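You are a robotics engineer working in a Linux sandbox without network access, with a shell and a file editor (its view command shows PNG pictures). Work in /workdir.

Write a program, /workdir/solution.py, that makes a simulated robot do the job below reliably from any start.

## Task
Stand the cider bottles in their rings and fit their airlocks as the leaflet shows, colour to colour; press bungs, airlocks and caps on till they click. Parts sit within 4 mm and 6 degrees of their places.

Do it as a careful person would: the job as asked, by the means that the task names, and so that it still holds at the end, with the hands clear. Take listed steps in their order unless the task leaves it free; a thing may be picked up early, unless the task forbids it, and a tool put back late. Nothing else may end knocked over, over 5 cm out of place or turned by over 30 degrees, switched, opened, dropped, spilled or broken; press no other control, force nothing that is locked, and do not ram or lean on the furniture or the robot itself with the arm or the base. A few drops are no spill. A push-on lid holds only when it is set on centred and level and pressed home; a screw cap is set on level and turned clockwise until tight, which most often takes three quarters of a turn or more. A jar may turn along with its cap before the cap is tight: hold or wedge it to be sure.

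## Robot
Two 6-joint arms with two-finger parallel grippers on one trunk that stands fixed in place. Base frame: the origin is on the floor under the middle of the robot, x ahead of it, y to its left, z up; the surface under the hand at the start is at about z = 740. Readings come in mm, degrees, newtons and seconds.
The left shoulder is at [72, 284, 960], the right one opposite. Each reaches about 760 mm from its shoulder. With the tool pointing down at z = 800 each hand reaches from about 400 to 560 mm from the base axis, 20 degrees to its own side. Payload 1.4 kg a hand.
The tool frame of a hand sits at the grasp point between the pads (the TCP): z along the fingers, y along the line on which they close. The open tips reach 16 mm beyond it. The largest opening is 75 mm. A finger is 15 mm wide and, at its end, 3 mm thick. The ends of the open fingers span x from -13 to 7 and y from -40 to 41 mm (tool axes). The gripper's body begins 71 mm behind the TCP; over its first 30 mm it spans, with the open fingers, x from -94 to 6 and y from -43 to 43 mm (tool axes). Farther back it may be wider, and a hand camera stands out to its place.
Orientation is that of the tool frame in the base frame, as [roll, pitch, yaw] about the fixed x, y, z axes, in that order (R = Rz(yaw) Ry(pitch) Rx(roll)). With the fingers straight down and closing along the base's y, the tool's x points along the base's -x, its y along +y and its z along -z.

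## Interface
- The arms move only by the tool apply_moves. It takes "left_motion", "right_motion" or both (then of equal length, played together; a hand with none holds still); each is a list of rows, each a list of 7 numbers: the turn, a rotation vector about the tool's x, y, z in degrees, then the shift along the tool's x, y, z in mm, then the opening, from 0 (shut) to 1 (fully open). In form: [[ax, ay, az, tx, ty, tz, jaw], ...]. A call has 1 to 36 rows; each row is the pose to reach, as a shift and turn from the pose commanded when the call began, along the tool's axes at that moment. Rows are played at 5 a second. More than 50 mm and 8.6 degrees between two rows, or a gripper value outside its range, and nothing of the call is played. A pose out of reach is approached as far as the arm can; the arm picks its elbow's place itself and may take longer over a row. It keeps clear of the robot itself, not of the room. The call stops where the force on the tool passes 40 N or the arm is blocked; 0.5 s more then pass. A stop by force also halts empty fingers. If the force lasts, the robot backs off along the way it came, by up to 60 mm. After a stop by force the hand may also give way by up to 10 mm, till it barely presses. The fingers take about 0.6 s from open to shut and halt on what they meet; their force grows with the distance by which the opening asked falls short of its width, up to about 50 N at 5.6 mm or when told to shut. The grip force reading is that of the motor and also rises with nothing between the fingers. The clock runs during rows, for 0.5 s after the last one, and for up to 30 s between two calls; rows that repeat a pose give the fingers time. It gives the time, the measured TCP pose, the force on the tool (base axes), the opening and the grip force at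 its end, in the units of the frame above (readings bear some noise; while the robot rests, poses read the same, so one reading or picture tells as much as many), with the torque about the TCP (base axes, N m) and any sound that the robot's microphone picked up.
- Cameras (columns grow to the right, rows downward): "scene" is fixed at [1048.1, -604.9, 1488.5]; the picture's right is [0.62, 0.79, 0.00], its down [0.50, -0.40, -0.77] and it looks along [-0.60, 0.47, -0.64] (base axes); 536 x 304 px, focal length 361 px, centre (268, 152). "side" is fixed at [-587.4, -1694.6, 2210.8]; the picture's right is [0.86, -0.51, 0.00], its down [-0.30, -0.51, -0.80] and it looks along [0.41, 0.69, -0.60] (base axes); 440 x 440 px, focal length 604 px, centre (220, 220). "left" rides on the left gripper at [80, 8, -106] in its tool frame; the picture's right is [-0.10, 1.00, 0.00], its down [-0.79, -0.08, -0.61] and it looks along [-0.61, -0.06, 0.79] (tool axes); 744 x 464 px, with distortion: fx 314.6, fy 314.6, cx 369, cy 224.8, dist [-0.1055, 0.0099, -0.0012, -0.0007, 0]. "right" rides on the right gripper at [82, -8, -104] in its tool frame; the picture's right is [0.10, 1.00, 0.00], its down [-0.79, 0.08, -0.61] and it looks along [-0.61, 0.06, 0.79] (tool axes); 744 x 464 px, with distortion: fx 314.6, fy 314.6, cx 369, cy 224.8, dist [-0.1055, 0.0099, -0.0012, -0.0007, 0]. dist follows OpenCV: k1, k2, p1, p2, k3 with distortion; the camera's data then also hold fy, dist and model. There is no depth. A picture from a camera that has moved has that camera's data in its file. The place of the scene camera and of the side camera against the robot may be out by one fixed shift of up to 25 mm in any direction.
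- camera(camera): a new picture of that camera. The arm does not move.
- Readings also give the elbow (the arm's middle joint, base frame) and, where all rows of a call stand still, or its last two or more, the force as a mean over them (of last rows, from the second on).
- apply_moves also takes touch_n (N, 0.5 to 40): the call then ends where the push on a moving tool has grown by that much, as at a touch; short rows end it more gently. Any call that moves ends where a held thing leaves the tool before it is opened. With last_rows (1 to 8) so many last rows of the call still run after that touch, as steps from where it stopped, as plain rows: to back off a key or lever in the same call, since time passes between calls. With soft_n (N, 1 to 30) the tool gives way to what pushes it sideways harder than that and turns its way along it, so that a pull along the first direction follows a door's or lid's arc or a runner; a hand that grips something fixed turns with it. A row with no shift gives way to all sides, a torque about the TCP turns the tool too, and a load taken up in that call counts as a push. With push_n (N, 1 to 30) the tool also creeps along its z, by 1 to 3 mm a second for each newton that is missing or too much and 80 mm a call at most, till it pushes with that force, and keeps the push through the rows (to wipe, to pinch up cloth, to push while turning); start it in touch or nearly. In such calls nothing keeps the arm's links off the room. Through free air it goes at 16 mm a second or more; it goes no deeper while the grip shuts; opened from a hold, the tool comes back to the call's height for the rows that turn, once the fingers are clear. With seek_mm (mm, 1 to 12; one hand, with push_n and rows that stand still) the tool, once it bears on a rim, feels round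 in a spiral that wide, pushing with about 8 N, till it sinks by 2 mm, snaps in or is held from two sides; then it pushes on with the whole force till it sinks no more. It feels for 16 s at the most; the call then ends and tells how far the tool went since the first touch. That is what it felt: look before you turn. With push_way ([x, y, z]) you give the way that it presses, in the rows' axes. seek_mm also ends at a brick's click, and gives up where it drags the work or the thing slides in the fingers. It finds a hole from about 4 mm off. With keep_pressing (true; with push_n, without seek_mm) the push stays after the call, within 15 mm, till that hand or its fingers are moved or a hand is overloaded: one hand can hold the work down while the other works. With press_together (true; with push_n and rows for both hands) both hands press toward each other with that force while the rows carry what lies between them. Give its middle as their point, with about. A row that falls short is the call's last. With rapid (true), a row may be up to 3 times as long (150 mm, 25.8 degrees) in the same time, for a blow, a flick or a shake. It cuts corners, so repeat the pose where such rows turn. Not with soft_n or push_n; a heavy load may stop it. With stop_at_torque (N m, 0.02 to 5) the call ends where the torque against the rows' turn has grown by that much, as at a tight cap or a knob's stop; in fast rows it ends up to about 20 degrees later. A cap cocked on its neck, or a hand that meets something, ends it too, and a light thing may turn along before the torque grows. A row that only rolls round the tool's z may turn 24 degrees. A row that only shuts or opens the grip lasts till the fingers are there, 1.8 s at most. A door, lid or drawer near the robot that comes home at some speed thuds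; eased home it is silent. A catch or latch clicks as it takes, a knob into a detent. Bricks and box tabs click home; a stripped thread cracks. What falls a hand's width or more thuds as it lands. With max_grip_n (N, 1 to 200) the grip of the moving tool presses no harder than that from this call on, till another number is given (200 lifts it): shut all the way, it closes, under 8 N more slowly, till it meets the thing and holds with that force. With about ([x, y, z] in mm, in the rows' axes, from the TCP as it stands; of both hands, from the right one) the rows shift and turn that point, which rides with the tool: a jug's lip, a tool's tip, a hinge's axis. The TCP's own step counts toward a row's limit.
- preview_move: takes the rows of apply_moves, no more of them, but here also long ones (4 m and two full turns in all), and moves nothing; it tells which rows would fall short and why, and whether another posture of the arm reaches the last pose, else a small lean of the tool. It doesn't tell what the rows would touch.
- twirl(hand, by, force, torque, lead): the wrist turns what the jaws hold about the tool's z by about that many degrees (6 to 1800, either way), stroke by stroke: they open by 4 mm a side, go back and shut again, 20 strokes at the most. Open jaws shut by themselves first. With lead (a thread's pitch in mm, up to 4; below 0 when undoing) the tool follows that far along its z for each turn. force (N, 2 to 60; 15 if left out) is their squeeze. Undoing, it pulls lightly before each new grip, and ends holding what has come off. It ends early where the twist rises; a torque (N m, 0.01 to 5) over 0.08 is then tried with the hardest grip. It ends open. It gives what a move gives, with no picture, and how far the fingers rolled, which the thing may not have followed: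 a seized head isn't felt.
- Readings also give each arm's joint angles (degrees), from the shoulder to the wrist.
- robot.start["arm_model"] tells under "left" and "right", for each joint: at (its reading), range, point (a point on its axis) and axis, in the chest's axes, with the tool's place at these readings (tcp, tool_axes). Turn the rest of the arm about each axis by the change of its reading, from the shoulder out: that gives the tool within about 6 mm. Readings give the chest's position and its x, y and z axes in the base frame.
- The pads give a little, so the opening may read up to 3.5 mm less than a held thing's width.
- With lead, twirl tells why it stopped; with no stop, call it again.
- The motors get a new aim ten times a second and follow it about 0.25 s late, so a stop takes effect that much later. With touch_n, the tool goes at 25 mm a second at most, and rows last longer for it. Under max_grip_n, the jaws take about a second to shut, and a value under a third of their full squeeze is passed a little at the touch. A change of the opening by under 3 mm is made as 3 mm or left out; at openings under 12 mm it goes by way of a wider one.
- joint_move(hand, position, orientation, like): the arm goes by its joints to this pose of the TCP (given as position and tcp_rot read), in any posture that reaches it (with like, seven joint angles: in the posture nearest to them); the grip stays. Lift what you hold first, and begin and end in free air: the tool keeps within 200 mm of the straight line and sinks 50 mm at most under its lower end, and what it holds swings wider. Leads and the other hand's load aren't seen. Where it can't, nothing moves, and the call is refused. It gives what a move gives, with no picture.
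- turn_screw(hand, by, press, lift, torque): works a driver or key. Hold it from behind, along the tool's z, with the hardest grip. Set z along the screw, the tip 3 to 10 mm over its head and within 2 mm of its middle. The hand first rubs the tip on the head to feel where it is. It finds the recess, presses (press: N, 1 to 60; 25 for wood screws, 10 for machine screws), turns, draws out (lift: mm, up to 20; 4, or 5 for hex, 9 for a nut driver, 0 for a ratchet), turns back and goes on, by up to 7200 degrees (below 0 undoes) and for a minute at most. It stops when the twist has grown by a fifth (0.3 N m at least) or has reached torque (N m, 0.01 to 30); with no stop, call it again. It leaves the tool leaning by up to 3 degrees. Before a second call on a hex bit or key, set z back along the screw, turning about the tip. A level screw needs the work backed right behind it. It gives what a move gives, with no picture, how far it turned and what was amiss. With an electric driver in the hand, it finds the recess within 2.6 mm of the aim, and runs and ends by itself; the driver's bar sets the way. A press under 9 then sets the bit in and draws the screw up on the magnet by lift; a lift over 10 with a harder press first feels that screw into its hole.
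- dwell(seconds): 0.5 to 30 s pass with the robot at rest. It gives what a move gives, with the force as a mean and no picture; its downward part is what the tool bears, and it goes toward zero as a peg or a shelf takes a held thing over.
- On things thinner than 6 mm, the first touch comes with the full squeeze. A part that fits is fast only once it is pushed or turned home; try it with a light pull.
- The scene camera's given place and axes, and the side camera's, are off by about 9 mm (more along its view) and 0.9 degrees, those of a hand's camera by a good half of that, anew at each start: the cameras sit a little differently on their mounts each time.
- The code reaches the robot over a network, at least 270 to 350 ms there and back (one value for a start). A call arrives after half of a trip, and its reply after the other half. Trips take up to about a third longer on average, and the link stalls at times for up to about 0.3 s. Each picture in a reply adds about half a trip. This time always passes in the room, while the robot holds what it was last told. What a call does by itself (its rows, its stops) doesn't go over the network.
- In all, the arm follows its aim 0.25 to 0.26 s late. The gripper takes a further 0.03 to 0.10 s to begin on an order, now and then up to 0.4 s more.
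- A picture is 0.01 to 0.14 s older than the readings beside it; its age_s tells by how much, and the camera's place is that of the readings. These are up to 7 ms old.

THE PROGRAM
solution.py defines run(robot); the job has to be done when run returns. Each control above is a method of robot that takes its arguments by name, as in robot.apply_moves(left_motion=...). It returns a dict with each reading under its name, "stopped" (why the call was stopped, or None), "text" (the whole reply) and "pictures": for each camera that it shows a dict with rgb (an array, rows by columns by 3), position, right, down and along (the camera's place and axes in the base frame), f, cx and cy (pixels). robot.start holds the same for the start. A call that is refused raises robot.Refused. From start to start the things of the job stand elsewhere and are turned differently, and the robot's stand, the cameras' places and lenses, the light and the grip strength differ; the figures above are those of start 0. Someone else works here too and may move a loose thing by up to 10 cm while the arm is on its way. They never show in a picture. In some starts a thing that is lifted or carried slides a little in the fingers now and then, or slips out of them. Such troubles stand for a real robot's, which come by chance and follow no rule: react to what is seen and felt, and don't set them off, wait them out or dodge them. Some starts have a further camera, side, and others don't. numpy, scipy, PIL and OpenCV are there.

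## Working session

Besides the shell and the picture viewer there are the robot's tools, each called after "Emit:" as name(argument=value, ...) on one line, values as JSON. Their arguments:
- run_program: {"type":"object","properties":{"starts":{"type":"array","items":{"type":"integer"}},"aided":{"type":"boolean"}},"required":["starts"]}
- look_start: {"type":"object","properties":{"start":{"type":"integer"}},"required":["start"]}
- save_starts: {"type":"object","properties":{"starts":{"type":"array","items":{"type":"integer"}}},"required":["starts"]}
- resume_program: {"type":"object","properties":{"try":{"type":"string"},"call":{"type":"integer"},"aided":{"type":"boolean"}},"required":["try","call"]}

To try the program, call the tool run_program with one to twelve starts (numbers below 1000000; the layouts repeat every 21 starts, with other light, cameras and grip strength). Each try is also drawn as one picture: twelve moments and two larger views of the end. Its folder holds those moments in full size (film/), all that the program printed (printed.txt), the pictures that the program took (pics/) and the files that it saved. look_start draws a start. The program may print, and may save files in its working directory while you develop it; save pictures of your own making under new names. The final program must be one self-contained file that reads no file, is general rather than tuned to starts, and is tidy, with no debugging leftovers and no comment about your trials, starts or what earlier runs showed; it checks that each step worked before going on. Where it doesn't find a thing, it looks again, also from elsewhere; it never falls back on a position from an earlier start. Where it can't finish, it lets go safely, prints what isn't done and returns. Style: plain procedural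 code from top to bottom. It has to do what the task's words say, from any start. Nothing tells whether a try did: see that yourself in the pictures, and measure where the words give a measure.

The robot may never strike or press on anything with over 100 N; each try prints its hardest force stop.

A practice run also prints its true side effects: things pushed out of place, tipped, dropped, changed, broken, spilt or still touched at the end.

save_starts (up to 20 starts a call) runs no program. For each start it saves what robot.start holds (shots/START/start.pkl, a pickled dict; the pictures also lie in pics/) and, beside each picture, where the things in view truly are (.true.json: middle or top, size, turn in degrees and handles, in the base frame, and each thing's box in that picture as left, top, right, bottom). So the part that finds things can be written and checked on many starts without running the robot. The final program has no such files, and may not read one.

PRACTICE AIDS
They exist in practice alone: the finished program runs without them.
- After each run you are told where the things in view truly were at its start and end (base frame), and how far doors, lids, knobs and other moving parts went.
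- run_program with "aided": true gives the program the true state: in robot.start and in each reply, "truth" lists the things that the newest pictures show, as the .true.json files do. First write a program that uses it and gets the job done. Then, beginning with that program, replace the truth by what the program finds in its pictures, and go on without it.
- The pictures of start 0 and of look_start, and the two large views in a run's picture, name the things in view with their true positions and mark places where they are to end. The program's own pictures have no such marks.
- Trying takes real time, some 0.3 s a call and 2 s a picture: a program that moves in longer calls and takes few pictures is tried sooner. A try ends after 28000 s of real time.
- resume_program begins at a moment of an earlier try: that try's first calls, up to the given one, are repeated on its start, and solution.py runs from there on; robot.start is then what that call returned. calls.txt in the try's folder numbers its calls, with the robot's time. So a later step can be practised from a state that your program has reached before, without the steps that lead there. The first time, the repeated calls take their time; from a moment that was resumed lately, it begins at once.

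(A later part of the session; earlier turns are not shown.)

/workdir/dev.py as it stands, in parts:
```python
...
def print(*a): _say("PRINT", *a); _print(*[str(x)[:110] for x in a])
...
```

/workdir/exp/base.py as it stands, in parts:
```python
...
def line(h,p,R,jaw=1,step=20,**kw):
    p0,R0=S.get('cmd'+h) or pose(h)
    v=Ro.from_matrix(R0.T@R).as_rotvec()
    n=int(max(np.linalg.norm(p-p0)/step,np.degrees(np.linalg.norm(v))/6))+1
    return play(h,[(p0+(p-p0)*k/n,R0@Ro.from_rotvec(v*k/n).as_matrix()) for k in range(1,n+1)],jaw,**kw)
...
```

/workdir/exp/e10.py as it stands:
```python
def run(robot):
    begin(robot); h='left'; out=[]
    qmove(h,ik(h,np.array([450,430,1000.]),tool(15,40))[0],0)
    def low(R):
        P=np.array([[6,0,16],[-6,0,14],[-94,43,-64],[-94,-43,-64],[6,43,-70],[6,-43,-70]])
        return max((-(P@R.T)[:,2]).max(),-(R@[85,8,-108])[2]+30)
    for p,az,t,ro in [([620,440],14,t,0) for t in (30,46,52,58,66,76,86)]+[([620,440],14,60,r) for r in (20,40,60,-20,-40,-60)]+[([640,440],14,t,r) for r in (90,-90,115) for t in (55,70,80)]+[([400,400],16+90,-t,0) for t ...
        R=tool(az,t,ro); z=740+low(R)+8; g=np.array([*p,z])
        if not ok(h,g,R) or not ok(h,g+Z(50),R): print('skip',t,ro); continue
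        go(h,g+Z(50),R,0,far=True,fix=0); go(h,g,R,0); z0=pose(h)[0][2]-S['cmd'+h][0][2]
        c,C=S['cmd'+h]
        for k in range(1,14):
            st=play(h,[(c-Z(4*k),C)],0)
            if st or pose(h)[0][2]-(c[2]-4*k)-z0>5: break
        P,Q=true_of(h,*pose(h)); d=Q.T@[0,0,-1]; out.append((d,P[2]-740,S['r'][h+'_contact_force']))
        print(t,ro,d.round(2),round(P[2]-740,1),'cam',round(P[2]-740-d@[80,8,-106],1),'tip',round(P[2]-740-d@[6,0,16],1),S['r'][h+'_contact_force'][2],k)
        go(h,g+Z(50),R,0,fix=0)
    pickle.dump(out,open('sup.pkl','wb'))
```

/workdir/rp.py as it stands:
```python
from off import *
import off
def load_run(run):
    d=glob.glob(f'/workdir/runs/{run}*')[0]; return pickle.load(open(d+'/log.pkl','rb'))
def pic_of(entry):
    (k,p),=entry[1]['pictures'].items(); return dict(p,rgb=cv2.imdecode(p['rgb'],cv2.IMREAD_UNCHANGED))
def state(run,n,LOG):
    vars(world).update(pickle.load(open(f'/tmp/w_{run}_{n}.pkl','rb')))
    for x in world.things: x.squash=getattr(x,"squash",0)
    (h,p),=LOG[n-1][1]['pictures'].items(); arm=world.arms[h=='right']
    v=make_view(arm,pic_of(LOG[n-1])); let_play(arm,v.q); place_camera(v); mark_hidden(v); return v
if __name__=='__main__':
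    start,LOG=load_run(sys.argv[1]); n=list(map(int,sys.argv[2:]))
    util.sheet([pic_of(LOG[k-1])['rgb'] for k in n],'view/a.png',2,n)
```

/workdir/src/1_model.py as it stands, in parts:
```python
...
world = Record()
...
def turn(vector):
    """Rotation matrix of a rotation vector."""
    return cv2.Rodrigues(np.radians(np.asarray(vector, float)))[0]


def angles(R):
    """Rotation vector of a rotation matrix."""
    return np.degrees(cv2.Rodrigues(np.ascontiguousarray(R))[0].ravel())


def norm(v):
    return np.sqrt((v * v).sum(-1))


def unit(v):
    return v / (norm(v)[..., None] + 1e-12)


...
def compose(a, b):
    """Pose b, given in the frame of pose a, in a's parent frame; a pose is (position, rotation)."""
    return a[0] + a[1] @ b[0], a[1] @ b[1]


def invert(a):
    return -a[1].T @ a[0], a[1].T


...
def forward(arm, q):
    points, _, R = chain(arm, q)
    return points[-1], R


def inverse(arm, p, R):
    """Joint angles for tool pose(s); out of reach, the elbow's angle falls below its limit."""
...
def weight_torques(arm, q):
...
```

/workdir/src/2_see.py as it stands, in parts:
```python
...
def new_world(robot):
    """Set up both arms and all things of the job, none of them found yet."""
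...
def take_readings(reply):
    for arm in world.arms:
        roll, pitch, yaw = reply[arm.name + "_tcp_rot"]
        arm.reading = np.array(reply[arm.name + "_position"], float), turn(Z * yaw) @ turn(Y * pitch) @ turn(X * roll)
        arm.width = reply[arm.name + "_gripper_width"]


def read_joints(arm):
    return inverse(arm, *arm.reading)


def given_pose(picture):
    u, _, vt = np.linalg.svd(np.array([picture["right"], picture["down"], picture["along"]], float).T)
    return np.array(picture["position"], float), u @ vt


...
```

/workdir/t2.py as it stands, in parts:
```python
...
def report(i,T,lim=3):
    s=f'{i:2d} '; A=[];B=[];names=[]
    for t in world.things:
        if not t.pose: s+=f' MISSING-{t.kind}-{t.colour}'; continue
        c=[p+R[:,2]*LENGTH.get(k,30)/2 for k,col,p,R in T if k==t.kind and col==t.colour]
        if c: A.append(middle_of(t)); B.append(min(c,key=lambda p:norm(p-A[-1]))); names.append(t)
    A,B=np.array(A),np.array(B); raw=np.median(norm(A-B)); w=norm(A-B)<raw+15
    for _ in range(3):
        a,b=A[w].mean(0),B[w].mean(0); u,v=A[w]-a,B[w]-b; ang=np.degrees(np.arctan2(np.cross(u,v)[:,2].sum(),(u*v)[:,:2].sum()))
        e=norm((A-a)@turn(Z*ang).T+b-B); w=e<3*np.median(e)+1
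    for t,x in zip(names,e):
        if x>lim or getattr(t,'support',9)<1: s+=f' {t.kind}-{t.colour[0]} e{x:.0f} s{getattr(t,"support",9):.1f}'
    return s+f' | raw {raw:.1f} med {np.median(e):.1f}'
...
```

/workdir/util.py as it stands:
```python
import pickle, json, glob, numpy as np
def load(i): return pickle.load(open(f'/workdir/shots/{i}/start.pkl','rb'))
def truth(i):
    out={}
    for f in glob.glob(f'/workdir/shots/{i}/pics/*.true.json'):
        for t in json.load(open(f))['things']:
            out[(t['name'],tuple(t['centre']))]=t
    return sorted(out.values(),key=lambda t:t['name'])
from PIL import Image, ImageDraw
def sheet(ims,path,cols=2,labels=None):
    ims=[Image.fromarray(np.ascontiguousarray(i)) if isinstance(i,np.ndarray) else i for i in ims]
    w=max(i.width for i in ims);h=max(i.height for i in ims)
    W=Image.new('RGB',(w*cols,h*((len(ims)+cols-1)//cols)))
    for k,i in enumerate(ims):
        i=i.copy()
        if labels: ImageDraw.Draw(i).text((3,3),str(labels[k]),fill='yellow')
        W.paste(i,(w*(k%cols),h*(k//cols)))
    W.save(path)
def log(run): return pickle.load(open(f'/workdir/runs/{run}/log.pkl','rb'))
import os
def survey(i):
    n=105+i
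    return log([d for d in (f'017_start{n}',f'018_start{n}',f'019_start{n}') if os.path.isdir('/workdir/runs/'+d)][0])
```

View /workdir/runs/022_start21/film.png

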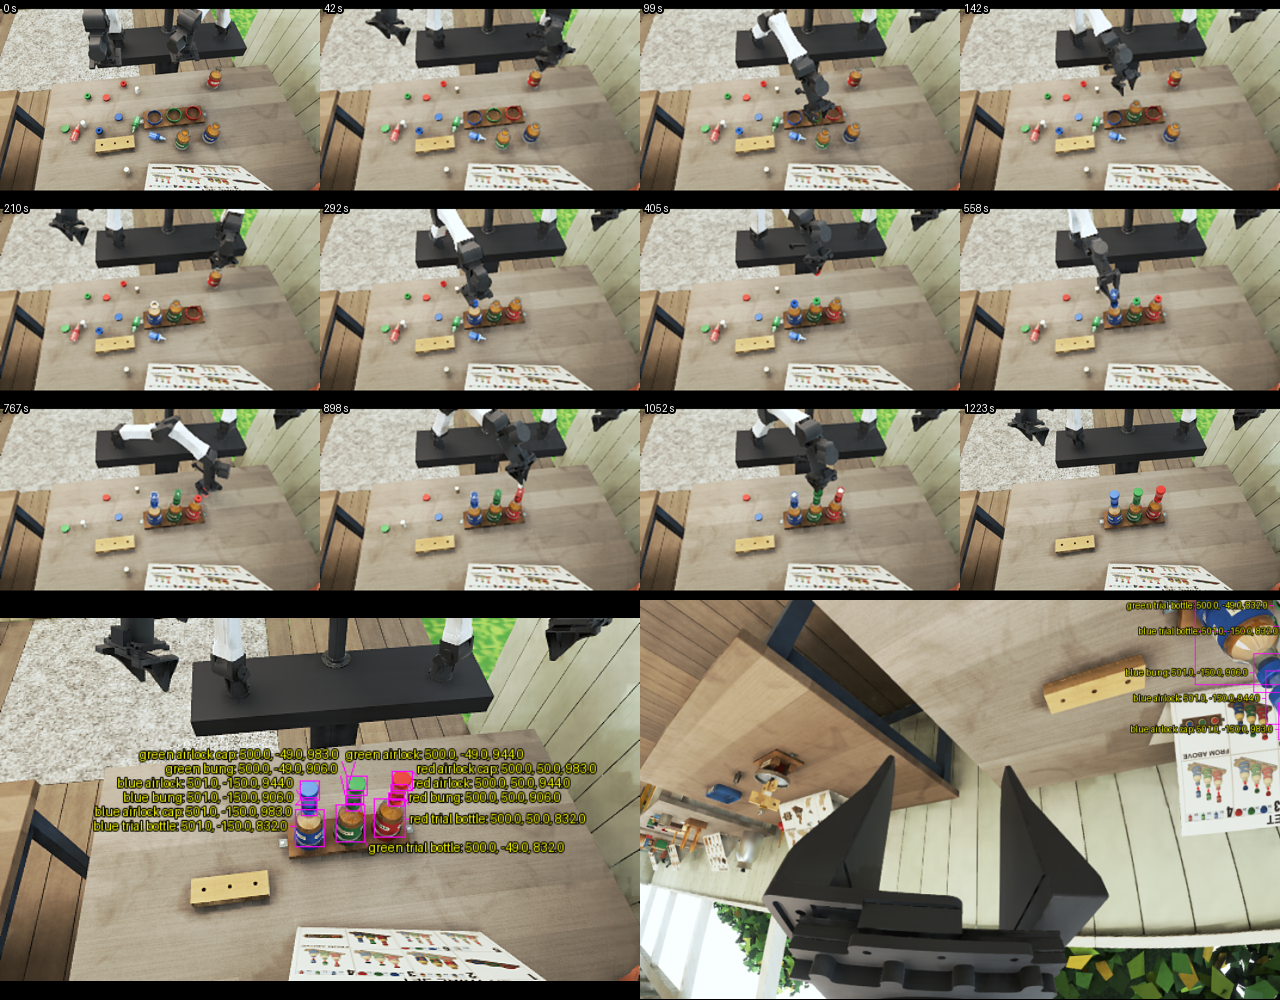

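```bash
cd /workdir; sed -n '15,400p' runs/022_start21/trace.txt | grep -v settle | sed -E 's/ est\[[^]]*\]//g; s/ +/ /g' | cut -c1-150 | awk 'NR>36'
```

```text
118 238.6 lower [-1.7 1.2 1.9]
119 238.6 look bot-r[0.77 n17 s1.4] t2 err[-1.4 0.4 0.8] t0 | rin-r UNSEEN[0.96 n47 s2.0]
121 242.2 set_jaws w53.6 f0.1
123 243.9 look bot-r[0.85 n56 s1.6] t0 err[-1.1 0.5 0. ] t0
123 243.9 pick bun-b [-15. 16. 0. 0. 20. 34. 0.]
127 256.8 look bun-b[0.97 n61 s1.3] t0 err[ 0.7 -0.1 -0.6] t0
129 259.6 look bun-b[0.97 n73 s0.8] t0 err[ 0.9 -0.1 -0.6] t0
132 266.4 set_jaws w29.1 f10.8
133 268.7 insert right bot-b 
134 268.7 look bun-b[0.94 n72 s0.7] t1 err[ 0.2 0. -0.5] t0
137 274.9 look bun-b[0.95 n74 s0.6] t0 err[-0.3 1.4 -1. ] t1 | bot-b[0.98 n64 s1.2] t1 err[-0.6 0.2 1.6] t0
139 277.3 look bun-b[0.92 n72 s0.5] t0 err[-0.1 0.9 -1.5] t1 | bot-b[0.89 n42 s1.3] t1 err[-0.5 0.2 1.6] t0
145 287.7 lower [ 0.4 0.2 -1.3]
146 287.7 look bun-b[0.82 n64 s1.5] t0 err[-0.7 0.7 -0.3] t1 | bot-b[0.95 n56 s1.0] t0 err[-0.5 0.2 1.6] t0
147 290.5 set_jaws w51.1 f0.0
148 292.4 press bun-b right 
150 294.1 look bun-b[0.86 n63 s1.0] t1 err[-0.8 0.5 -0. ] t0 | bot-b[0.89 n42 s0.6] t0 err[-0.5 0.2 1.5] t0
162 310.8 HEARD/STOP snap None
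163 313.2 push_until_click True
164 314.7 pick bun-g [-36. 24. 0. 0. 20. 34. 0.]
167 321.9 look bun-g[0.98 n62 s1.2] t0 err[ 0.9 -1.6 -0.4] t0
169 324.7 look bun-g[1.00 n74 s1.1] t0 err[ 1.2 -1.4 -0.3] t0
171 329.8 set_jaws w31.0 f9.4
172 332.1 insert right bot-g 
173 332.1 look bun-g[0.97 n78 s1.8] t1 err[-0.4 -1.3 0.7] t0
176 339.6 look bun-g[1.00 n80 s1.5] t0 err[-0.8 1.2 -0.9] t2 | bot-g[0.91 n67 s1.3] t0 err[-1.7 0.5 1.2] t0
180 344.4 look bun-g[0.91 n73 s2.2] t0 err[-0.8 1. -0.4] t2 | bot-g[0.91 n42 s1.6] t0 err[-1.8 0.5 1.3] t0
186 354.4 lower [ 0.9 0.7 -0.8]
187 354.4 look bun-g[0.91 n71 s2.0] t0 err[-1.3 0.9 -1.1] t2 | bot-g[0.96 n45 s0.9] t0 err[-1.9 0.5 1.3] t0
188 357.2 set_jaws w53.0 f0.1
189 359.1 press bun-g right 
191 361.3 look bun-g[0.93 n69 s1.9] t3 err[-2.2 0.4 0.1] t0 | bot-g[0.97 n37 s1.2] t0 err[-1.9 0.6 1.3] t0
202 376.9 HEARD/STOP snap None
203 379.4 push_until_click True
204 380.9 pick bun-r [71. 32. 0. 0. 20. 34. 0.]
207 388.1 look bun-r[1.00 n67 s0.7] t0 err[-1.1 -0.5 -0.1] t0
209 390.9 look bun-r[1.00 n76 s1.3] t0 err[-1.2 -0.6 -0.1] t0
212 397.6 set_jaws w28.8 f10.5
213 399.9 insert right bot-r 
214 399.9 look bun-r[0.96 n75 s1.4] t2 err[-0.6 0.4 -0.1] t0
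217 407.7 look bun-r[0.94 n72 s1.2] t0 err[-0.1 1.3 -1. ] t1 | bot-r[0.75 n40 s0.8] t0 err[-1. 0.4 0.5] t0
221 413.5 look bun-r[0.63 n50 s1.9] t0 err[-0.2 1.1 -0.2] t1 | bot-r[0.96 n24 s1.3] t0 err[-1.2 0.3 0.6] t0
227 423.3 lower [0.9 0.1 0.2]
228 423.3 look bun-r[0.74 n57 s1.8] t1 err[-1.5 0.3 -0.5] t2 | bot-r[0.82 n41 s1.5] t0 err[-1.1 0.4 0.7] t0
229 425.6 set_jaws w51.1 f0.1
230 427.5 press bun-r right 
235 442.8 look bun-r[0.99 n74 s0.6] t1 err[-1.3 0.4 -0.8] t0 | bot-r[0.88 n36 s1.7] t0 err[-1.9 0.9 0.7] t0
247 459.4 HEARD/STOP snap None
248 461.9 push_until_click True
249 463.4 pick air-b [65. 24. 0. 0. 42. 34. 0.]
252 475.1 look air-b[0.85 n82 s2.6] t90 err[-0.9 -0.5 -0.8] t90
254 478.0 look air-b[0.88 n81 s2.3] t90 err[-1.4 -0.8 -0.9] t90
257 483.7 set_jaws w32.9 f11.1
258 486.0 put_down right 
259 486.0 look air-b[0.98 n88 s1.4] t88 err[-0.8 1.9 -4.1] t90
262 495.1 look air-b[0.97 n87 s0.9] t90 err[-1.3 -1.1 0.5] t92
264 499.2 lower [ 0.9 -1. -0.8]
265 501.2 set_jaws w53.0 f0.0
266 502.9 pick air-b [235. -24. 0. 0. 42. 34. 0.]
269 514.5 look air-b[0.92 n109 s2.8] t89 err[-1. -1.5 -0.3] t90
271 517.2 look air-b[0.95 n125 s1.6] t89 err[-0.8 -2. -0.8] t90
271 517.2 PRINT blue airlock: it has moved
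271 517.2 recover 
272 519.5 pick air-b [235. -16. 0. 0. 42. 34. 0.]
274 521.3 look air-b[0.94 n115 s1.4] t88 err[-1.3 -1.8 -0.9] t90
276 524.0 look air-b[0.94 n122 s1.4] t88 err[-1.3 -2.3 -1.2] t90
282 534.1 set_jaws w32.5 f13.0
283 536.5 insert right bot-b 
284 536.5 look air-b[0.88 n119 s1.4] t92 err[-1.9 -2.1 1.3] t90
287 548.0 look air-b[0.77 n104 s1.8] t1 err[0. 1.7 1.9] t2 | bot-b[0.83 n76 s1.5] t0 err[-0.6 0.6 1.1] t0
290 551.8 look air-b[0.74 n101 s1.2] t1 err[0.1 1.1 1.9] t0 | bot-b[0.82 n67 s0.7] t0 err[-0.5 0.6 1.2] t0
296 561.8 lower [2.1 1.8 1.7]
297 561.8 look air-b[0.76 n74 s0.7] t1 err[0.8 1.2 2.5] t0 | bot-b[0.80 n68 s2.5] t0 err[-0.2 0.4 0.2] t0
298 564.1 set_jaws w52.7 f0.1
299 566.0 press air-b right 
302 571.2 look air-b[0.86 n64 s1.2] t1 err[ 0.7 1. -0. ] t0 | bot-b[0.96 n43 s1.9] t0 err[-0.1 -0. 1.2] t0
308 581.7 set_jaws w32.2 f31.9
320 597.3 HEARD/STOP snap None
321 599.8 push_until_click True
322 601.4 set_jaws w54.2 f0.0
323 603.5 pick air-g [-20. 8. 0. 0. 42. 34. 0.]
327 612.1 look air-g[0.92 n97 s1.2] t91 err[-0.3 -0.5 -0.9] t90
329 614.9 look air-g[0.89 n93 s1.7] t91 err[-0.4 -0.5 -0.9] t90
332 621.3 set_jaws w33.5 f13.2
333 623.5 put_down right 
334 623.5 look air-g[0.93 n93 s1.8] t90 err[ 1.3 -0.3 -2.7] t90
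337 631.8 look air-g[0.92 n94 s2.6] t90 err[-0.9 -0.2 -0.8] t91
339 635.6 lower [-0.5 0.4 -1.7]
340 637.7 set_jaws w53.3 f0.0
341 639.3 pick air-g [235. -24. 0. 0. 42. 34. 0.]
344 650.9 look air-g[0.95 n113 s0.9] t90 err[-1.3 -2.1 -0.6] t90
346 653.6 look air-g[0.92 n120 s1.5] t89 err[-1.3 -2.6 -1. ] t90
348 658.8 set_jaws w33.2 f11.1
349 661.0 insert right bot-g 
350 661.0 look air-g[0.87 n119 s1.5] t90 err[-0.9 -1.8 -0.6] t90
354 674.2 look air-g[0.75 n103 s1.0] t1 err[0.4 0.9 1.6] t1 | bot-g[0.86 n70 s0.5] t0 err[-1.5 0.7 0.9] t0
356 676.7 look air-g[0.76 n105 s2.4] t1 err[-0.4 0.5 0.3] t0 | bot-g[0.91 n78 s0.5] t0 err[-1.6 0.5 0.9] t0
362 686.8 lower [2.5 1.7 0.6]
363 686.8 look air-g[0.78 n80 s1.4] t1 err[0.5 1.6 0.7] t0 | bot-g[0.83 n70 s1.5] t0 err[-1.5 -0.5 -0. ] t0
364 689.1 set_jaws w53.3 f0.0
365 691.0 press air-g right 
368 695.6 look air-g[0.77 n56 s1.5] t1 err[-0.6 1.1 -0.5] t0 | bot-g[0.88 n45 s2.3] t0 err[-1.9 0.3 1. ] t0
374 706.0 set_jaws w32.9 f29.4
384 718.8 HEARD/STOP snap None
385 721.3 push_until_click True
386 722.9 set_jaws w53.9 f0.1
387 725.0 pick air-r [344. 16. 0. 0. 42. 34. 0.]
391 734.4 look air-r[0.84 n95 s1.2] t91 err[ 1.3 -1.2 -0.4] t91
393 737.1 look air-r[0.89 n102 s1.0] t91 err[ 1.5 -1.3 -0.4] t91
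396 743.7 set_jaws w33.5 f14.2
397 745.9 put_down right 
398 745.9 look air-r[0.83 n95 s1.1] t91 err[ 1. -0.7 1. ] t91
402 761.6 look air-r[0.88 n100 s1.0] t90 err[-2.9 -0. -0.9] t90
404 765.4 lower [-0.3 0. -1.4]
405 767.0 set_jaws w53.6 f0.0
406 768.9 pick air-r [ 16. -24. 0. 0. 42. 34. 0.]
410 783.4 look air-r[0.87 n103 s1.9] t92 err[-3. 0.6 -1.3] t90
412 786.1 look air-r[0.82 n106 s1.6] t91 err[-3.4 0.3 -1.8] t90
418 796.3 set_jaws w33.5 f12.9
419 798.6 insert left bot-r 
420 798.6 look air-r[0.87 n116 s2.1] t92 err[-1.1 0.6 -3.5] t90
423 807.0 look air-r[0.78 n105 s2.6] t2 err[-1.8 0.2 1.3] t1 | bot-r[0.87 n73 s0.5] t0 err[-1.7 0.8 0.6] t0
427 812.0 look air-r[0.81 n110 s1.5] t2 err[-1.5 1. 1.6] t1 | bot-r[0.91 n92 s0.9] t0 err[-1.5 1. 0.6] t0
433 822.0 lower [ 3. -2.3 2.2]
434 822.0 look air-r[0.78 n79 s0.8] t4 err[-1.2 0.4 0.5] t1 | bot-r[0.82 n66 s1.2] t0 err[-2.3 1.9 -0.4] t1
435 824.3 set_jaws w53.3 f0.2
436 826.2 press air-r left 
439 830.8 look air-r[0.83 n63 s1.3] t1 err[-0.3 -0.1 -0.3] t0 | bot-r[0.96 n43 s3.2] t0 err[-2.1 1.4 0.6] t0
441 836.4 set_jaws w32.9 f32.8
451 849.8 HEARD/STOP snap None
452 852.2 push_until_click True
453 853.9 set_jaws w53.9 f0.1
454 856.0 pick flo-w [-0. 46. 0. 0. 33. 22. 0.]
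458 869.2 look flo-w[0.98 n79 s1.7] t0 err[ 1.3 0.2 -0.8] t0
460 871.8 look flo-w[0.98 n88 s1.8] t0 err[ 2.3 0.3 -0.8] t0
466 882.0 set_jaws w20.8 f12.6
467 884.2 insert right bot-r 
468 884.2 look flo-w[0.96 n86 s2.1] t0 err[ 2. -1.4 -1.4] t0
472 894.1 look flo-w[0.91 n82 s3.4] t4 err[ 2.3 5.1 -2.4] t0 | bot-r[0.94 n77 s1.0] t0 err[-2.5 1. 0.6] t0
475 897.7 look flo-w[0.92 n83 s3.1] t2 err[ 2.8 4.6 -1.4] t4 | bot-r[0.88 n56 s1.0] t0 err[-2.4 0.8 0.6] t0
481 908.0 lower [ 1.5 1.3 -0.4]
482 908.0 look flo-w[0.53 n48 s2.1] t3 err[ 0.8 3.4 -1.3] t6 | bot-r[0.88 n87 s2.1] t0 err[-2.7 0.8 -0.4] t0
483 910.3 set_jaws w40.9 f0.1
484 912.3 pick flo-w [-25. 32. 0. 0. 33. 22. 0.]
487 921.1 look flo-w[0.97 n69 s0.9] t0 err[ 0. -1.6 0.3] t0
489 923.8 look flo-w[0.99 n82 s1.1] t0 err[ 0.1 -1.5 0.2] t0
491 929.1 set_jaws w20.8 f12.5
492 931.3 insert right bot-g 
493 931.3 look flo-w[0.96 n86 s1.0] t1 err[ 1.1 -1.2 -0.2] t0
496 939.8 look flo-w[0.73 n66 s1.3] t1 err[0.4 0.9 0.2] t2 | bot-g[0.87 n81 s1.4] t0 err[-1.4 -0.3 0.9] t0
499 943.6 look flo-w[0.63 n57 s0.9] t1 err[-0.4 1.5 -0.7] t3 | bot-g[0.88 n68 s1.4] t0 err[-1.5 -0.3 0.9] t0
502 950.1 lower [-0.6 -1. -2.2]
503 950.1 look flo-w[0.84 n76 s0.7] t0 err[ 0.9 1.7 -0. ] t4 | bot-g[0.83 n94 s1.5] t0 err[-1.5 -0.3 0.9] t0
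504 952.5 set_jaws w40.6 f0.0
505 954.1 pick flo-w [37. 28. 0. 0. 33. 22. 0.]
508 960.5 look flo-w[1.00 n69 s1.2] t0 err[-0.7 -0.1 0.3] t0
510 963.3 look flo-w[1.00 n82 s1.1] t0 err[-0.7 0.3 0.3] t0
513 969.5 set_jaws w21.4 f9.3
514 971.7 insert right bot-b 
515 971.7 look flo-w[0.96 n86 s1.3] t1 err[-0.1 1.4 -0.7] t0
518 977.8 look flo-w[0.78 n70 s1.0] t0 err[ 0.8 0.8 -0.5] t1 | bot-b[0.91 n77 s0.9] t0 err[-1.3 -0.5 1.2] t0
521 981.4 look flo-w[0.59 n53 s0.7] t0 err[ 1. 1.2 -0.2] t1 | bot-b[0.91 n79 s1.1] t0 err[-1.3 -0.6 1.2] t0
527 991.6 lower [-0.8 -0.2 -4.7]
528 991.6 look flo-w[0.71 n64 s0.8] t1 err[0.3 0.5 0.1] t0 | bot-b[0.90 n88 s0.5] t0 err[-1.4 -0.5 1.2] t0
529 993.9 set_jaws w41.5 f0.0
530 995.6 pick cap-g [-34. 32. 0. 0. 11. 40. 0.]
533 1003.9 look cap-g[0.96 n69 s0.6] t1 err[-0.1 -2.6 0.4] t0
535 1006.5 look cap-g[0.99 n78 s1.0] t1 err[ 0.2 -2.3 0.4] t0
541 1016.7 set_jaws w39.4 f14.2
542 1019.0 insert right bot-g 
543 1019.0 look cap-g[0.97 n83 s0.5] t1 err[-0.5 -1.8 1.4] t0
546 1027.9 look cap-g[0.90 n60 s0.7] t0 err[-0.9 0.6 0.2] t0 | bot-g[0.90 n75 s1.1] t0 err[-1.7 -0.4 1. ] t0
549 1031.5 look cap-g[0.92 n61 s0.4] t0 err[-1.3 0.9 0.3] t0 | bot-g[0.84 n86 s0.9] t0 err[-1.8 -0.5 1. ] t0
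555 1041.1 lower [7. 2.7 5. ]
556 1041.1 look cap-g[0.85 n53 s1.4] t2 err[-0.7 0.3 0.9] t3 | bot-g[0.84 n77 s1.4] t0 err[-1.8 -0.5 1. ] t0
557 1043.4 set_jaws w59.5 f0.1
558 1045.5 press cap-g right 
560 1046.9 look cap-g[0.98 n82 s1.1] t0 err[-0.8 0.6 0.1] t0 | bot-g[0.94 n74 s1.3] t0 err[-2. -0.6 1. ] t0
570 1061.1 HEARD/STOP snap None
571 1063.5 push_until_click True
572 1065.0 pick cap-b [-5. 28. 0. 0. 11. 40. 0.]
575 1072.4 look cap-b[0.99 n71 s1.6] t1 err[-1. -2.3 0.2] t0
577 1075.1 look cap-b[1.00 n81 s0.9] t1 err[-1.2 -2.8 0.2] t0
582 1084.3 set_jaws w38.8 f10.9
583 1086.6 insert right bot-b 
584 1086.6 look cap-b[0.98 n85 s0.7] t1 err[-1. -1.8 0.7] t0
587 1093.0 look cap-b[0.93 n63 s0.4] t0 err[-0.9 0.4 0.2] t0 | bot-b[0.96 n89 s0.6] t0 err[-1. -0.3 1.2] t0
589 1095.3 look cap-b[0.91 n58 s0.4] t0 err[-0.4 0.3 0.5] t0 | bot-b[0.96 n91 s0.6] t0 err[-1.2 -0.3 1.2] t0
595 1105.1 lower [7.2 1.7 6.3]
596 1105.1 look cap-b[0.95 n57 s2.9] t3 err[-0.1 0.7 0.9] t3 | bot-b[0.84 n77 s1.6] t0 err[2.2 0.3 0.2] t2
598 1107.3 look cap-b[0.97 n62 s1.5] t1 err[0. 0.3 0.9] t1 | bot-b[0.89 n91 s1.2] t0 err[-1.3 -0.3 1.2] t0
600 1109.2 look cap-b[0.95 n61 s0.7] t1 err[-0.3 0.6 0.5] t1 | bot-b[0.90 n86 s0.8] t0 err[-1.4 -0.2 1.2] t0
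603 1115.1 lower [3.7 2.2 1.4]
604 1115.1 look cap-b[0.93 n57 s1.2] t6 err[-0. 0.9 0.1] t6 | bot-b[0.86 n77 s4.3] t0 err[-2. -0.9 0.2] t1
605 1118.2 set_jaws w58.6 f0.0
606 1119.9 press cap-b right 
609 1123.7 look cap-b[0.99 n67 s0.6] t1 err[-0.9 0.7 -0. ] t0 | bot-b[0.94 n66 s0.5] t0 err[-1.1 0. 1.2] t0
616 1133.9 HEARD/STOP snap None
617 1136.3 push_until_click True
618 1137.8 pick cap-r [-39. 38. 0. 0. 11. 40. 0.]
621 1144.7 look cap-r[1.00 n73 s1.2] t0 err[-1.4 -2.2 0.8] t0
623 1147.4 look cap-r[1.00 n79 s0.7] t1 err[-1.2 -2.4 0.8] t0
627 1155.3 set_jaws w39.1 f13.5
628 1157.6 insert right bot-r 
629 1157.6 look cap-r[0.98 n82 s0.7] t1 err[-1.9 -1.1 1.4] t0
632 1165.7 look cap-r[0.95 n61 s0.6] t0 err[-1.6 0.9 -0.1] t0 | bot-r[0.98 n97 s0.8] t0 err[-1.9 -0.1 0.7] t0
635 1169.2 look cap-r[0.97 n64 s0.2] t0 err[-0.7 0.9 -0.5] t0 | bot-r[0.93 n88 s1.0] t0 err[-2. -0.2 0.7] t0
640 1177.4 lower [1.9 1.3 0.6]
641 1177.4 look cap-r[0.88 n52 s0.4] t0 err[-1.7 0.2 0.2] t1 | bot-r[0.92 n94 s0.9] t0 err[-1.8 0.1 -0.3] t0
642 1180.1 set_jaws w59.2 f0.1
643 1181.8 press cap-r right 
648 1196.5 look cap-r[0.99 n73 s1.3] t1 err[-0.9 0.2 0.1] t0 | bot-r[0.95 n74 s2.2] t0 err[-2. 0.5 0.6] t0
659 1211.6 HEARD/STOP snap None
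660 1214.0 push_until_click True
663 1222.4 PRINT All three bottles are fitted.
```

```bash
cd /workdir && cat > t22.py <<'EOF'
from rp import *
def commands(run):
    start,LOG=load_run(run); new_world(Record(start=start)); cmd={a.name:a.reading for a in world.arms}; out=[]
    for n,(kw,r) in enumerate(LOG,1):
        for a in world.arms:
            rows=kw.get(a.name+'_motion')
            if rows:
                P=[compose(cmd[a.name],(np.array(x[3:6]),turn(x[:3]))) for x in rows]
                Q=np.array([inverse(a,*cmd[a.name])]+[inverse(a,*p) for p in P]); q0=read_joints(a); cmd[a.name]=P[-1]; take_readings(r)
                out.append(Record(n=n,arm=a,Q=Q,q0=q0,q=read_joints(a),w=a.width,f=r[a.name+'_contact_force'],jaw=rows[-1][6]))
    return out
if __name__=='__main__':
    C=commands(sys.argv[1])
    import matplotlib; matplotlib.use('Agg'); import matplotlib.pyplot as plt
    fig,ax=plt.subplots(2,6,figsize=(19,7))
    for j in range(6):
        for nm,col in(('left','r'),('right','b')):
            D=[c for c in C if c.arm.name==nm]
            dq=np.array([c.q[j]-c.q0[j] for c in D]); e=np.array([c.Q[-1,j]-c.q[j] for c in D]); tq=np.array([weight_torques(c.arm,c.q)[j] for c in D])
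            ax[0,j].plot(np.arcsinh(dq*5),e,col+'.',ms=3); ax[0,j].set_ylim(-2,2); ax[0,j].grid(True)
            big=abs(dq)>1; ax[1,j].scatter(tq[big],e[big],c=np.where(dq[big]>0,'g','m'),s=8,marker='o' if nm=='left' else 'x'); ax[1,j].set_ylim(-2,2); ax[1,j].grid(True)
    plt.tight_layout(); plt.savefig('view/a.png',dpi=80)
EOF
python t22.py 022
```

```text
Traceback (most recent call last):
  File "/workdir/t22.py", line 14, in <module>
    import matplotlib; matplotlib.use('Agg'); import matplotlib.pyplot as plt
    ^^^^^^^^^^^^^^^^^
ModuleNotFoundError: No module named 'matplotlib'
```

View /workdir/view/a.png

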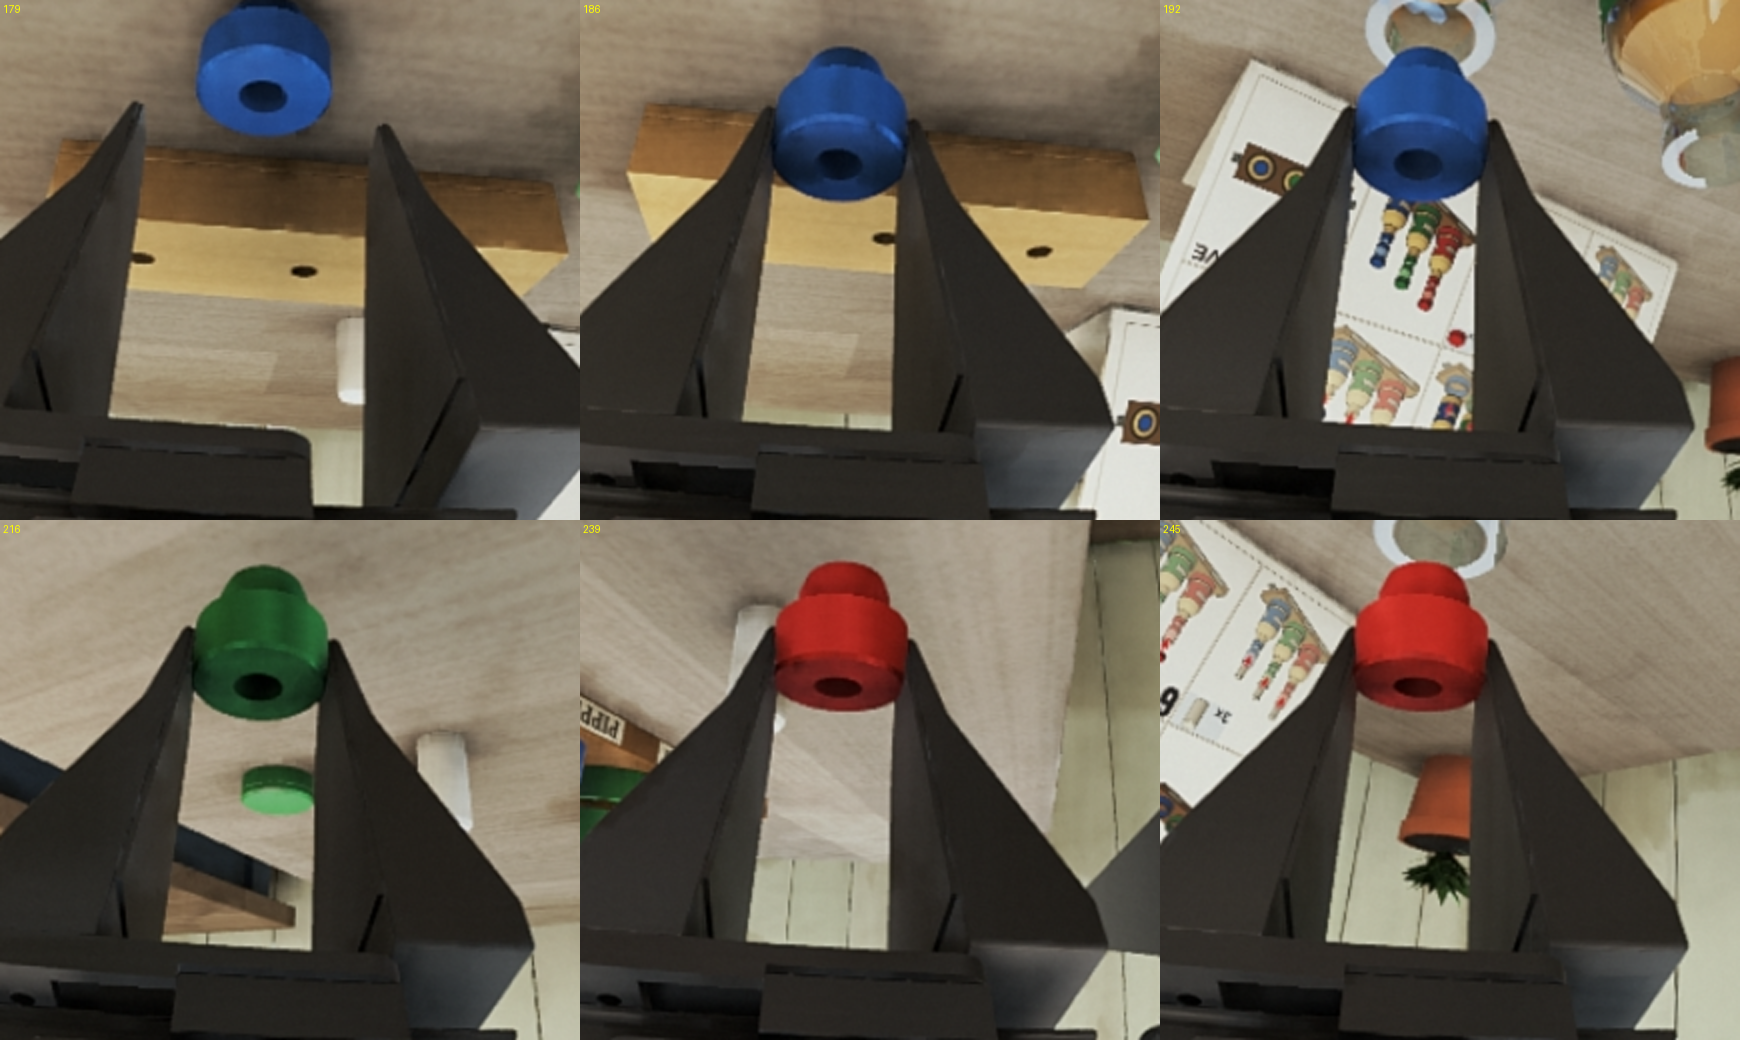

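```bash
cd /workdir && cat >> util.py <<'EOF'
def scatter(series,xlim,ylim,size=(300,300),step=(1,.5)):
    import cv2
    im=np.full((size[1],size[0],3),255,np.uint8); f=lambda x,y:(int((x-xlim[0])/(xlim[1]-xlim[0])*size[0]),int((ylim[1]-y)/(ylim[1]-ylim[0])*size[1]))
    for x in np.arange(np.ceil(xlim[0]/step[0]),xlim[1]/step[0])*step[0]: cv2.line(im,f(x,ylim[0]),f(x,ylim[1]),(120,)*3 if abs(x)<1e-9 else (220,)*3)
    for y in np.arange(np.ceil(ylim[0]/step[1]),ylim[1]/step[1])*step[1]: cv2.line(im,f(xlim[0],y),f(xlim[1],y),(120,)*3 if abs(y)<1e-9 else (220,)*3)
    for xs,ys,col in series:
        for x,y in zip(xs,ys): cv2.circle(im,f(x,y),1,col,-1)
    cv2.rectangle(im,(0,0),(size[0]-1,size[1]-1),(0,0,0)); return im
EOF
python - <<'EOF'
s=open('/workdir/t22.py').read(); s=s[:s.index('    import matplotlib')]+'''    A=[];B=[]
    for j in range(6):
        a=[];b=[]
        for nm,col in(('left',(255,0,0)),('right',(0,0,255))):
            D=[c for c in C if c.arm.name==nm]
            dq=np.array([c.q[j]-c.q0[j] for c in D]); e=np.array([c.Q[-1,j]-c.q[j] for c in D]); tq=np.array([weight_torques(c.arm,c.q)[j] for c in D])
            a.append((np.arcsinh(dq*5),e,col)); b+=[(tq[dq>1],e[dq>1],(0,150,0)),(tq[dq<-1],e[dq<-1],(200,0,200))]
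        A.append(util.scatter(a,(-7,7),(-1.6,1.6),(260,330))); B.append(util.scatter(b,(-2,16) if j in(1,2) else (-2,2),(-1.6,1.6),(260,330)))
    util.sheet(A+B,'view/a.png',6)
'''
open('/workdir/t22.py','w').write(s)
EOF
python t22.py 022
```

```text
(no output)
```

View /workdir/view/a.png

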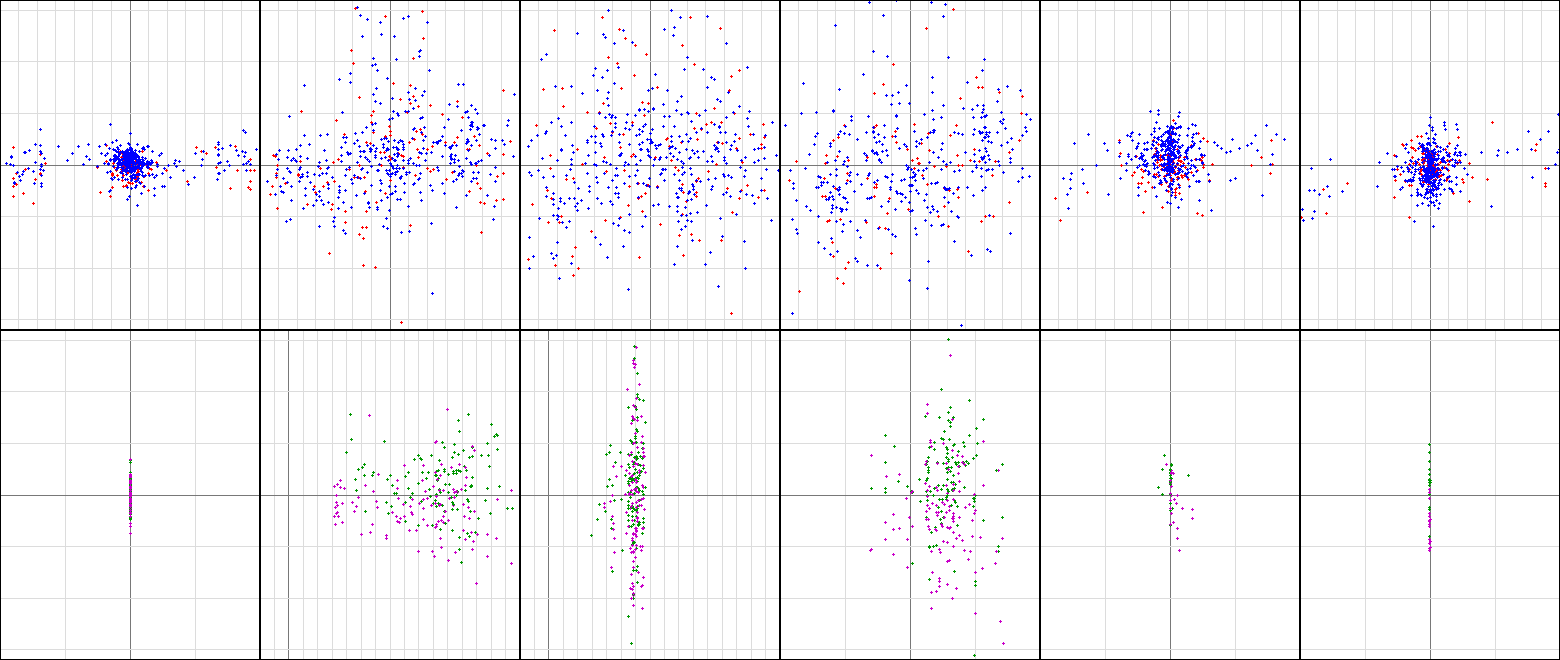

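```bash
cd /workdir && cat > t23.py <<'EOF'
from t22 import *
start,LOG=load_run('022'); C=commands('022')
print([k for k in LOG[50][1]]); print(LOG[50][1]['right_joint angles'] if 'right_joint angles' in LOG[50][1] else None)
def jq(r,a):
    j=np.array(r[a.name+'_joint angles']); return j
rows=[]
for c in C:
    r=LOG[c.n-1][1]; j=jq(r,c.arm); rows.append(np.r_[j,c.q,c.Q[-1]])
rows=np.array(rows); print(rows[100:104])
J=rows[:,[0,1,3,4,5,6]]
for k in range(6):
    best=min(((np.std(rows[:,7+k]-s*J[:,k]),np.mean(rows[:,7+k]-s*J[:,k]),s) for s in(1,-1))); print(k,np.round(best,2))
# camera pose vs preceding reading
d=[]
for c in C:
    if c.n<len(LOG) and 'camera' in LOG[c.n][0] and LOG[c.n][0]['camera']==c.arm.name:
        p=LOG[c.n][1]['pictures'][c.arm.name]; cam=compose(given_pose(p),invert(c.arm.mount)); rd=forward(c.arm,c.q); cm=forward(c.arm,c.Q[-1])
        if c.arm.name=='right': d.append(np.r_[cam[0]-rd[0],angles(cam[1]@rd[1].T),cam[0]-cm[0],angles(cam[1]@cm[1].T),rd[0]-cm[0]])
d=np.array(d); print(len(d),np.median(d,0),1.48*np.median(abs(d-np.median(d,0)),0),sep='\n')
EOF
python t23.py
```

```text
['stopped', 'text', 't', 'left_position', 'left_tcp_rot', 'left_contact_force', 'left_ft_torque', 'left_gripper_width', 'left_finger_force', 'left_joint angles', 'left_elbow', 'right_position', 'right_tcp_rot', 'right_contact_force', 'right_ft_torque', 'right_gripper_width', 'right_finger_force', 'right_joint angles', 'right_elbow', "right joints allow a turn about the tool's z of", 'chest position', 'chest axes', 'truth', 'pictures']
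[28.4, 17.8, 0.0, 104.0, 16.2, 87.1, 0.4]
[[18.2  38.7   0.   65.   59.8  88.4   0.   18.15 38.72 65.05 59.73 -1.61 -0.04 18.17 38.85 65.36 59.5  -1.49 -0.19]
 [18.1  38.7   0.   65.2  59.6  88.4   0.   18.12 38.69 65.16 59.64 -1.59  0.02 18.17 38.85 65.36 59.5  -1.49 -0.19]
 [18.2  37.7   0.   60.2  65.6  88.4   0.   18.16 37.72 60.22 65.57 -1.61 -0.04 18.16 37.84 59.84 65.83 -1.5  -0.15]
 [17.9  41.4   0.   53.6  69.3  87.9  -0.4  17.86 41.37 53.61 69.23 -2.12 -0.42 17.79 41.23 53.79 69.23 -2.12 -0.49]]
0 [ 28.58 -12.64   1.  ]
1 [ 0.06 -0.    1.  ]
2 [0.1  0.01 1.  ]
3 [ 0.08 -0.01  1.  ]
4 [  6.28 -91.01   1.  ]
5 [13.03 -2.42  1.  ]
104
[ 0.06  0.07  0.21 -0.    0.01  0.01  0.06  0.33  0.59  0.11 -0.04 -0.01  0.15  0.13  0.29]
[0.45 0.21 0.24 0.04 0.03 0.04 0.78 0.91 1.2  0.2  0.2  0.16 0.92 0.86 1.19]
```

```bash
cd /workdir && cat > t23.py <<'EOF'
from t22 import *
R=[]
for run in ('021','022'):
  C=commands(run); start,LOG=load_run(run)
  for nm in('left','right'):
    D=[c for c in C if c.arm.name==nm]
    for c in D:
        c.p=forward(c.arm,c.Q[-1]); r=forward(c.arm,c.q); c.e=np.r_[r[0]-c.p[0],angles(r[1]@c.p[1].T)]; c.move=c.p[0]-forward(c.arm,c.Q[0])[0]; c.t=LOG[c.n-1][1]['t']
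    for a,b in zip(D,D[1:]):
        if norm(a.e[:3])<3.5 and norm(b.e[:3])<3.5: R.append(np.r_[norm(b.move),len(b.Q)-1,a.e,b.e,b.move])
R=np.array(R)
for lo,hi in((0,.01),(.01,.7),(.7,1.2),(1.2,2.5),(2.5,8),(8,16),(16,40),(40,100),(100,2000)):
    s=R[(R[:,0]>=lo)&(R[:,0]<hi)]
    A=np.c_[s[:,2:5].ravel(),unit(s[:,14:17]).ravel()]; y=s[:,8:11].ravel(); k=np.linalg.lstsq(A,y,rcond=None)[0]
    print(lo,hi,len(s),'rows',s[:,1].mean().round(1),'sd',s[:,8:14].std(0),'corr',np.array([np.corrcoef(s[:,2+j],s[:,8+j])[0,1] for j in range(6)]),'fit',k,(y-A@k).std().round(2))
EOF
python t23.py
```

```text
0 0.01 47 rows 3.0 sd [0.68 0.61 1.   0.15 0.16 0.1 ] corr [0.75 0.69 0.82 0.79 0.54 0.5 ] fit [0.72 0.  ] 0.5
0.01 0.7 25 rows 2.0 sd [0.88 0.68 0.73 0.15 0.18 0.16] corr [0.81 0.58 0.7  0.59 0.78 0.65] fit [ 0.78 -0.1 ] 0.54
0.7 1.2 57 rows 2.0 sd [0.61 0.73 1.04 0.17 0.2  0.15] corr [0.53 0.74 0.37 0.63 0.5  0.59] fit [ 0.54 -0.03] 0.7
1.2 2.5 57 rows 2.0 sd [0.69 0.79 1.26 0.18 0.19 0.13] corr [0.54 0.73 0.65 0.65 0.51 0.57] fit [ 0.64 -0.03] 0.72
2.5 8 17 rows 2.7 sd [0.81 0.59 1.48 0.19 0.3  0.09] corr [0.72 0.66 0.68 0.68 0.13 0.48] fit [ 0.62 -0.54] 0.76
8 16 31 rows 4.1 sd [0.58 0.53 1.2  0.2  0.17 0.14] corr [-0.01  0.32 -0.1   0.39  0.33  0.41] fit [-0.   -0.19] 0.83
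16 40 95 rows 4.9 sd [0.73 0.75 1.1  0.15 0.19 0.15] corr [0.3  0.44 0.25 0.58 0.45 0.49] fit [ 0.33 -0.51] 0.78
40 100 112 rows 7.1 sd [0.82 0.84 1.03 0.18 0.2  0.15] corr [0.24 0.29 0.35 0.22 0.14 0.15] fit [ 0.23 -0.49] 0.84
100 2000 761 rows 14.9 sd [0.94 0.88 0.96 0.15 0.15 0.18] corr [ 0.16  0.03  0.21 -0.06  0.01 -0.16] fit [ 0.21 -0.35] 0.91
```

```bash
cd /workdir && cat > t20.py <<'EOF'
from rp import *
start,LOG=load_run(sys.argv[1]); N=list(map(int,sys.argv[2:]))
ims=[]
for n in N:
    im=pic_of(LOG[n-1])['rgb']; ims.append(cv2.resize(im[20:330,250:490],None,fx=1.6,fy=1.6,interpolation=cv2.INTER_CUBIC))
util.sheet(ims,'view/a.png',4,N)
EOF
python t20.py 022 472 482 496 368 546 587 556 560
```

```text
(no output)
```

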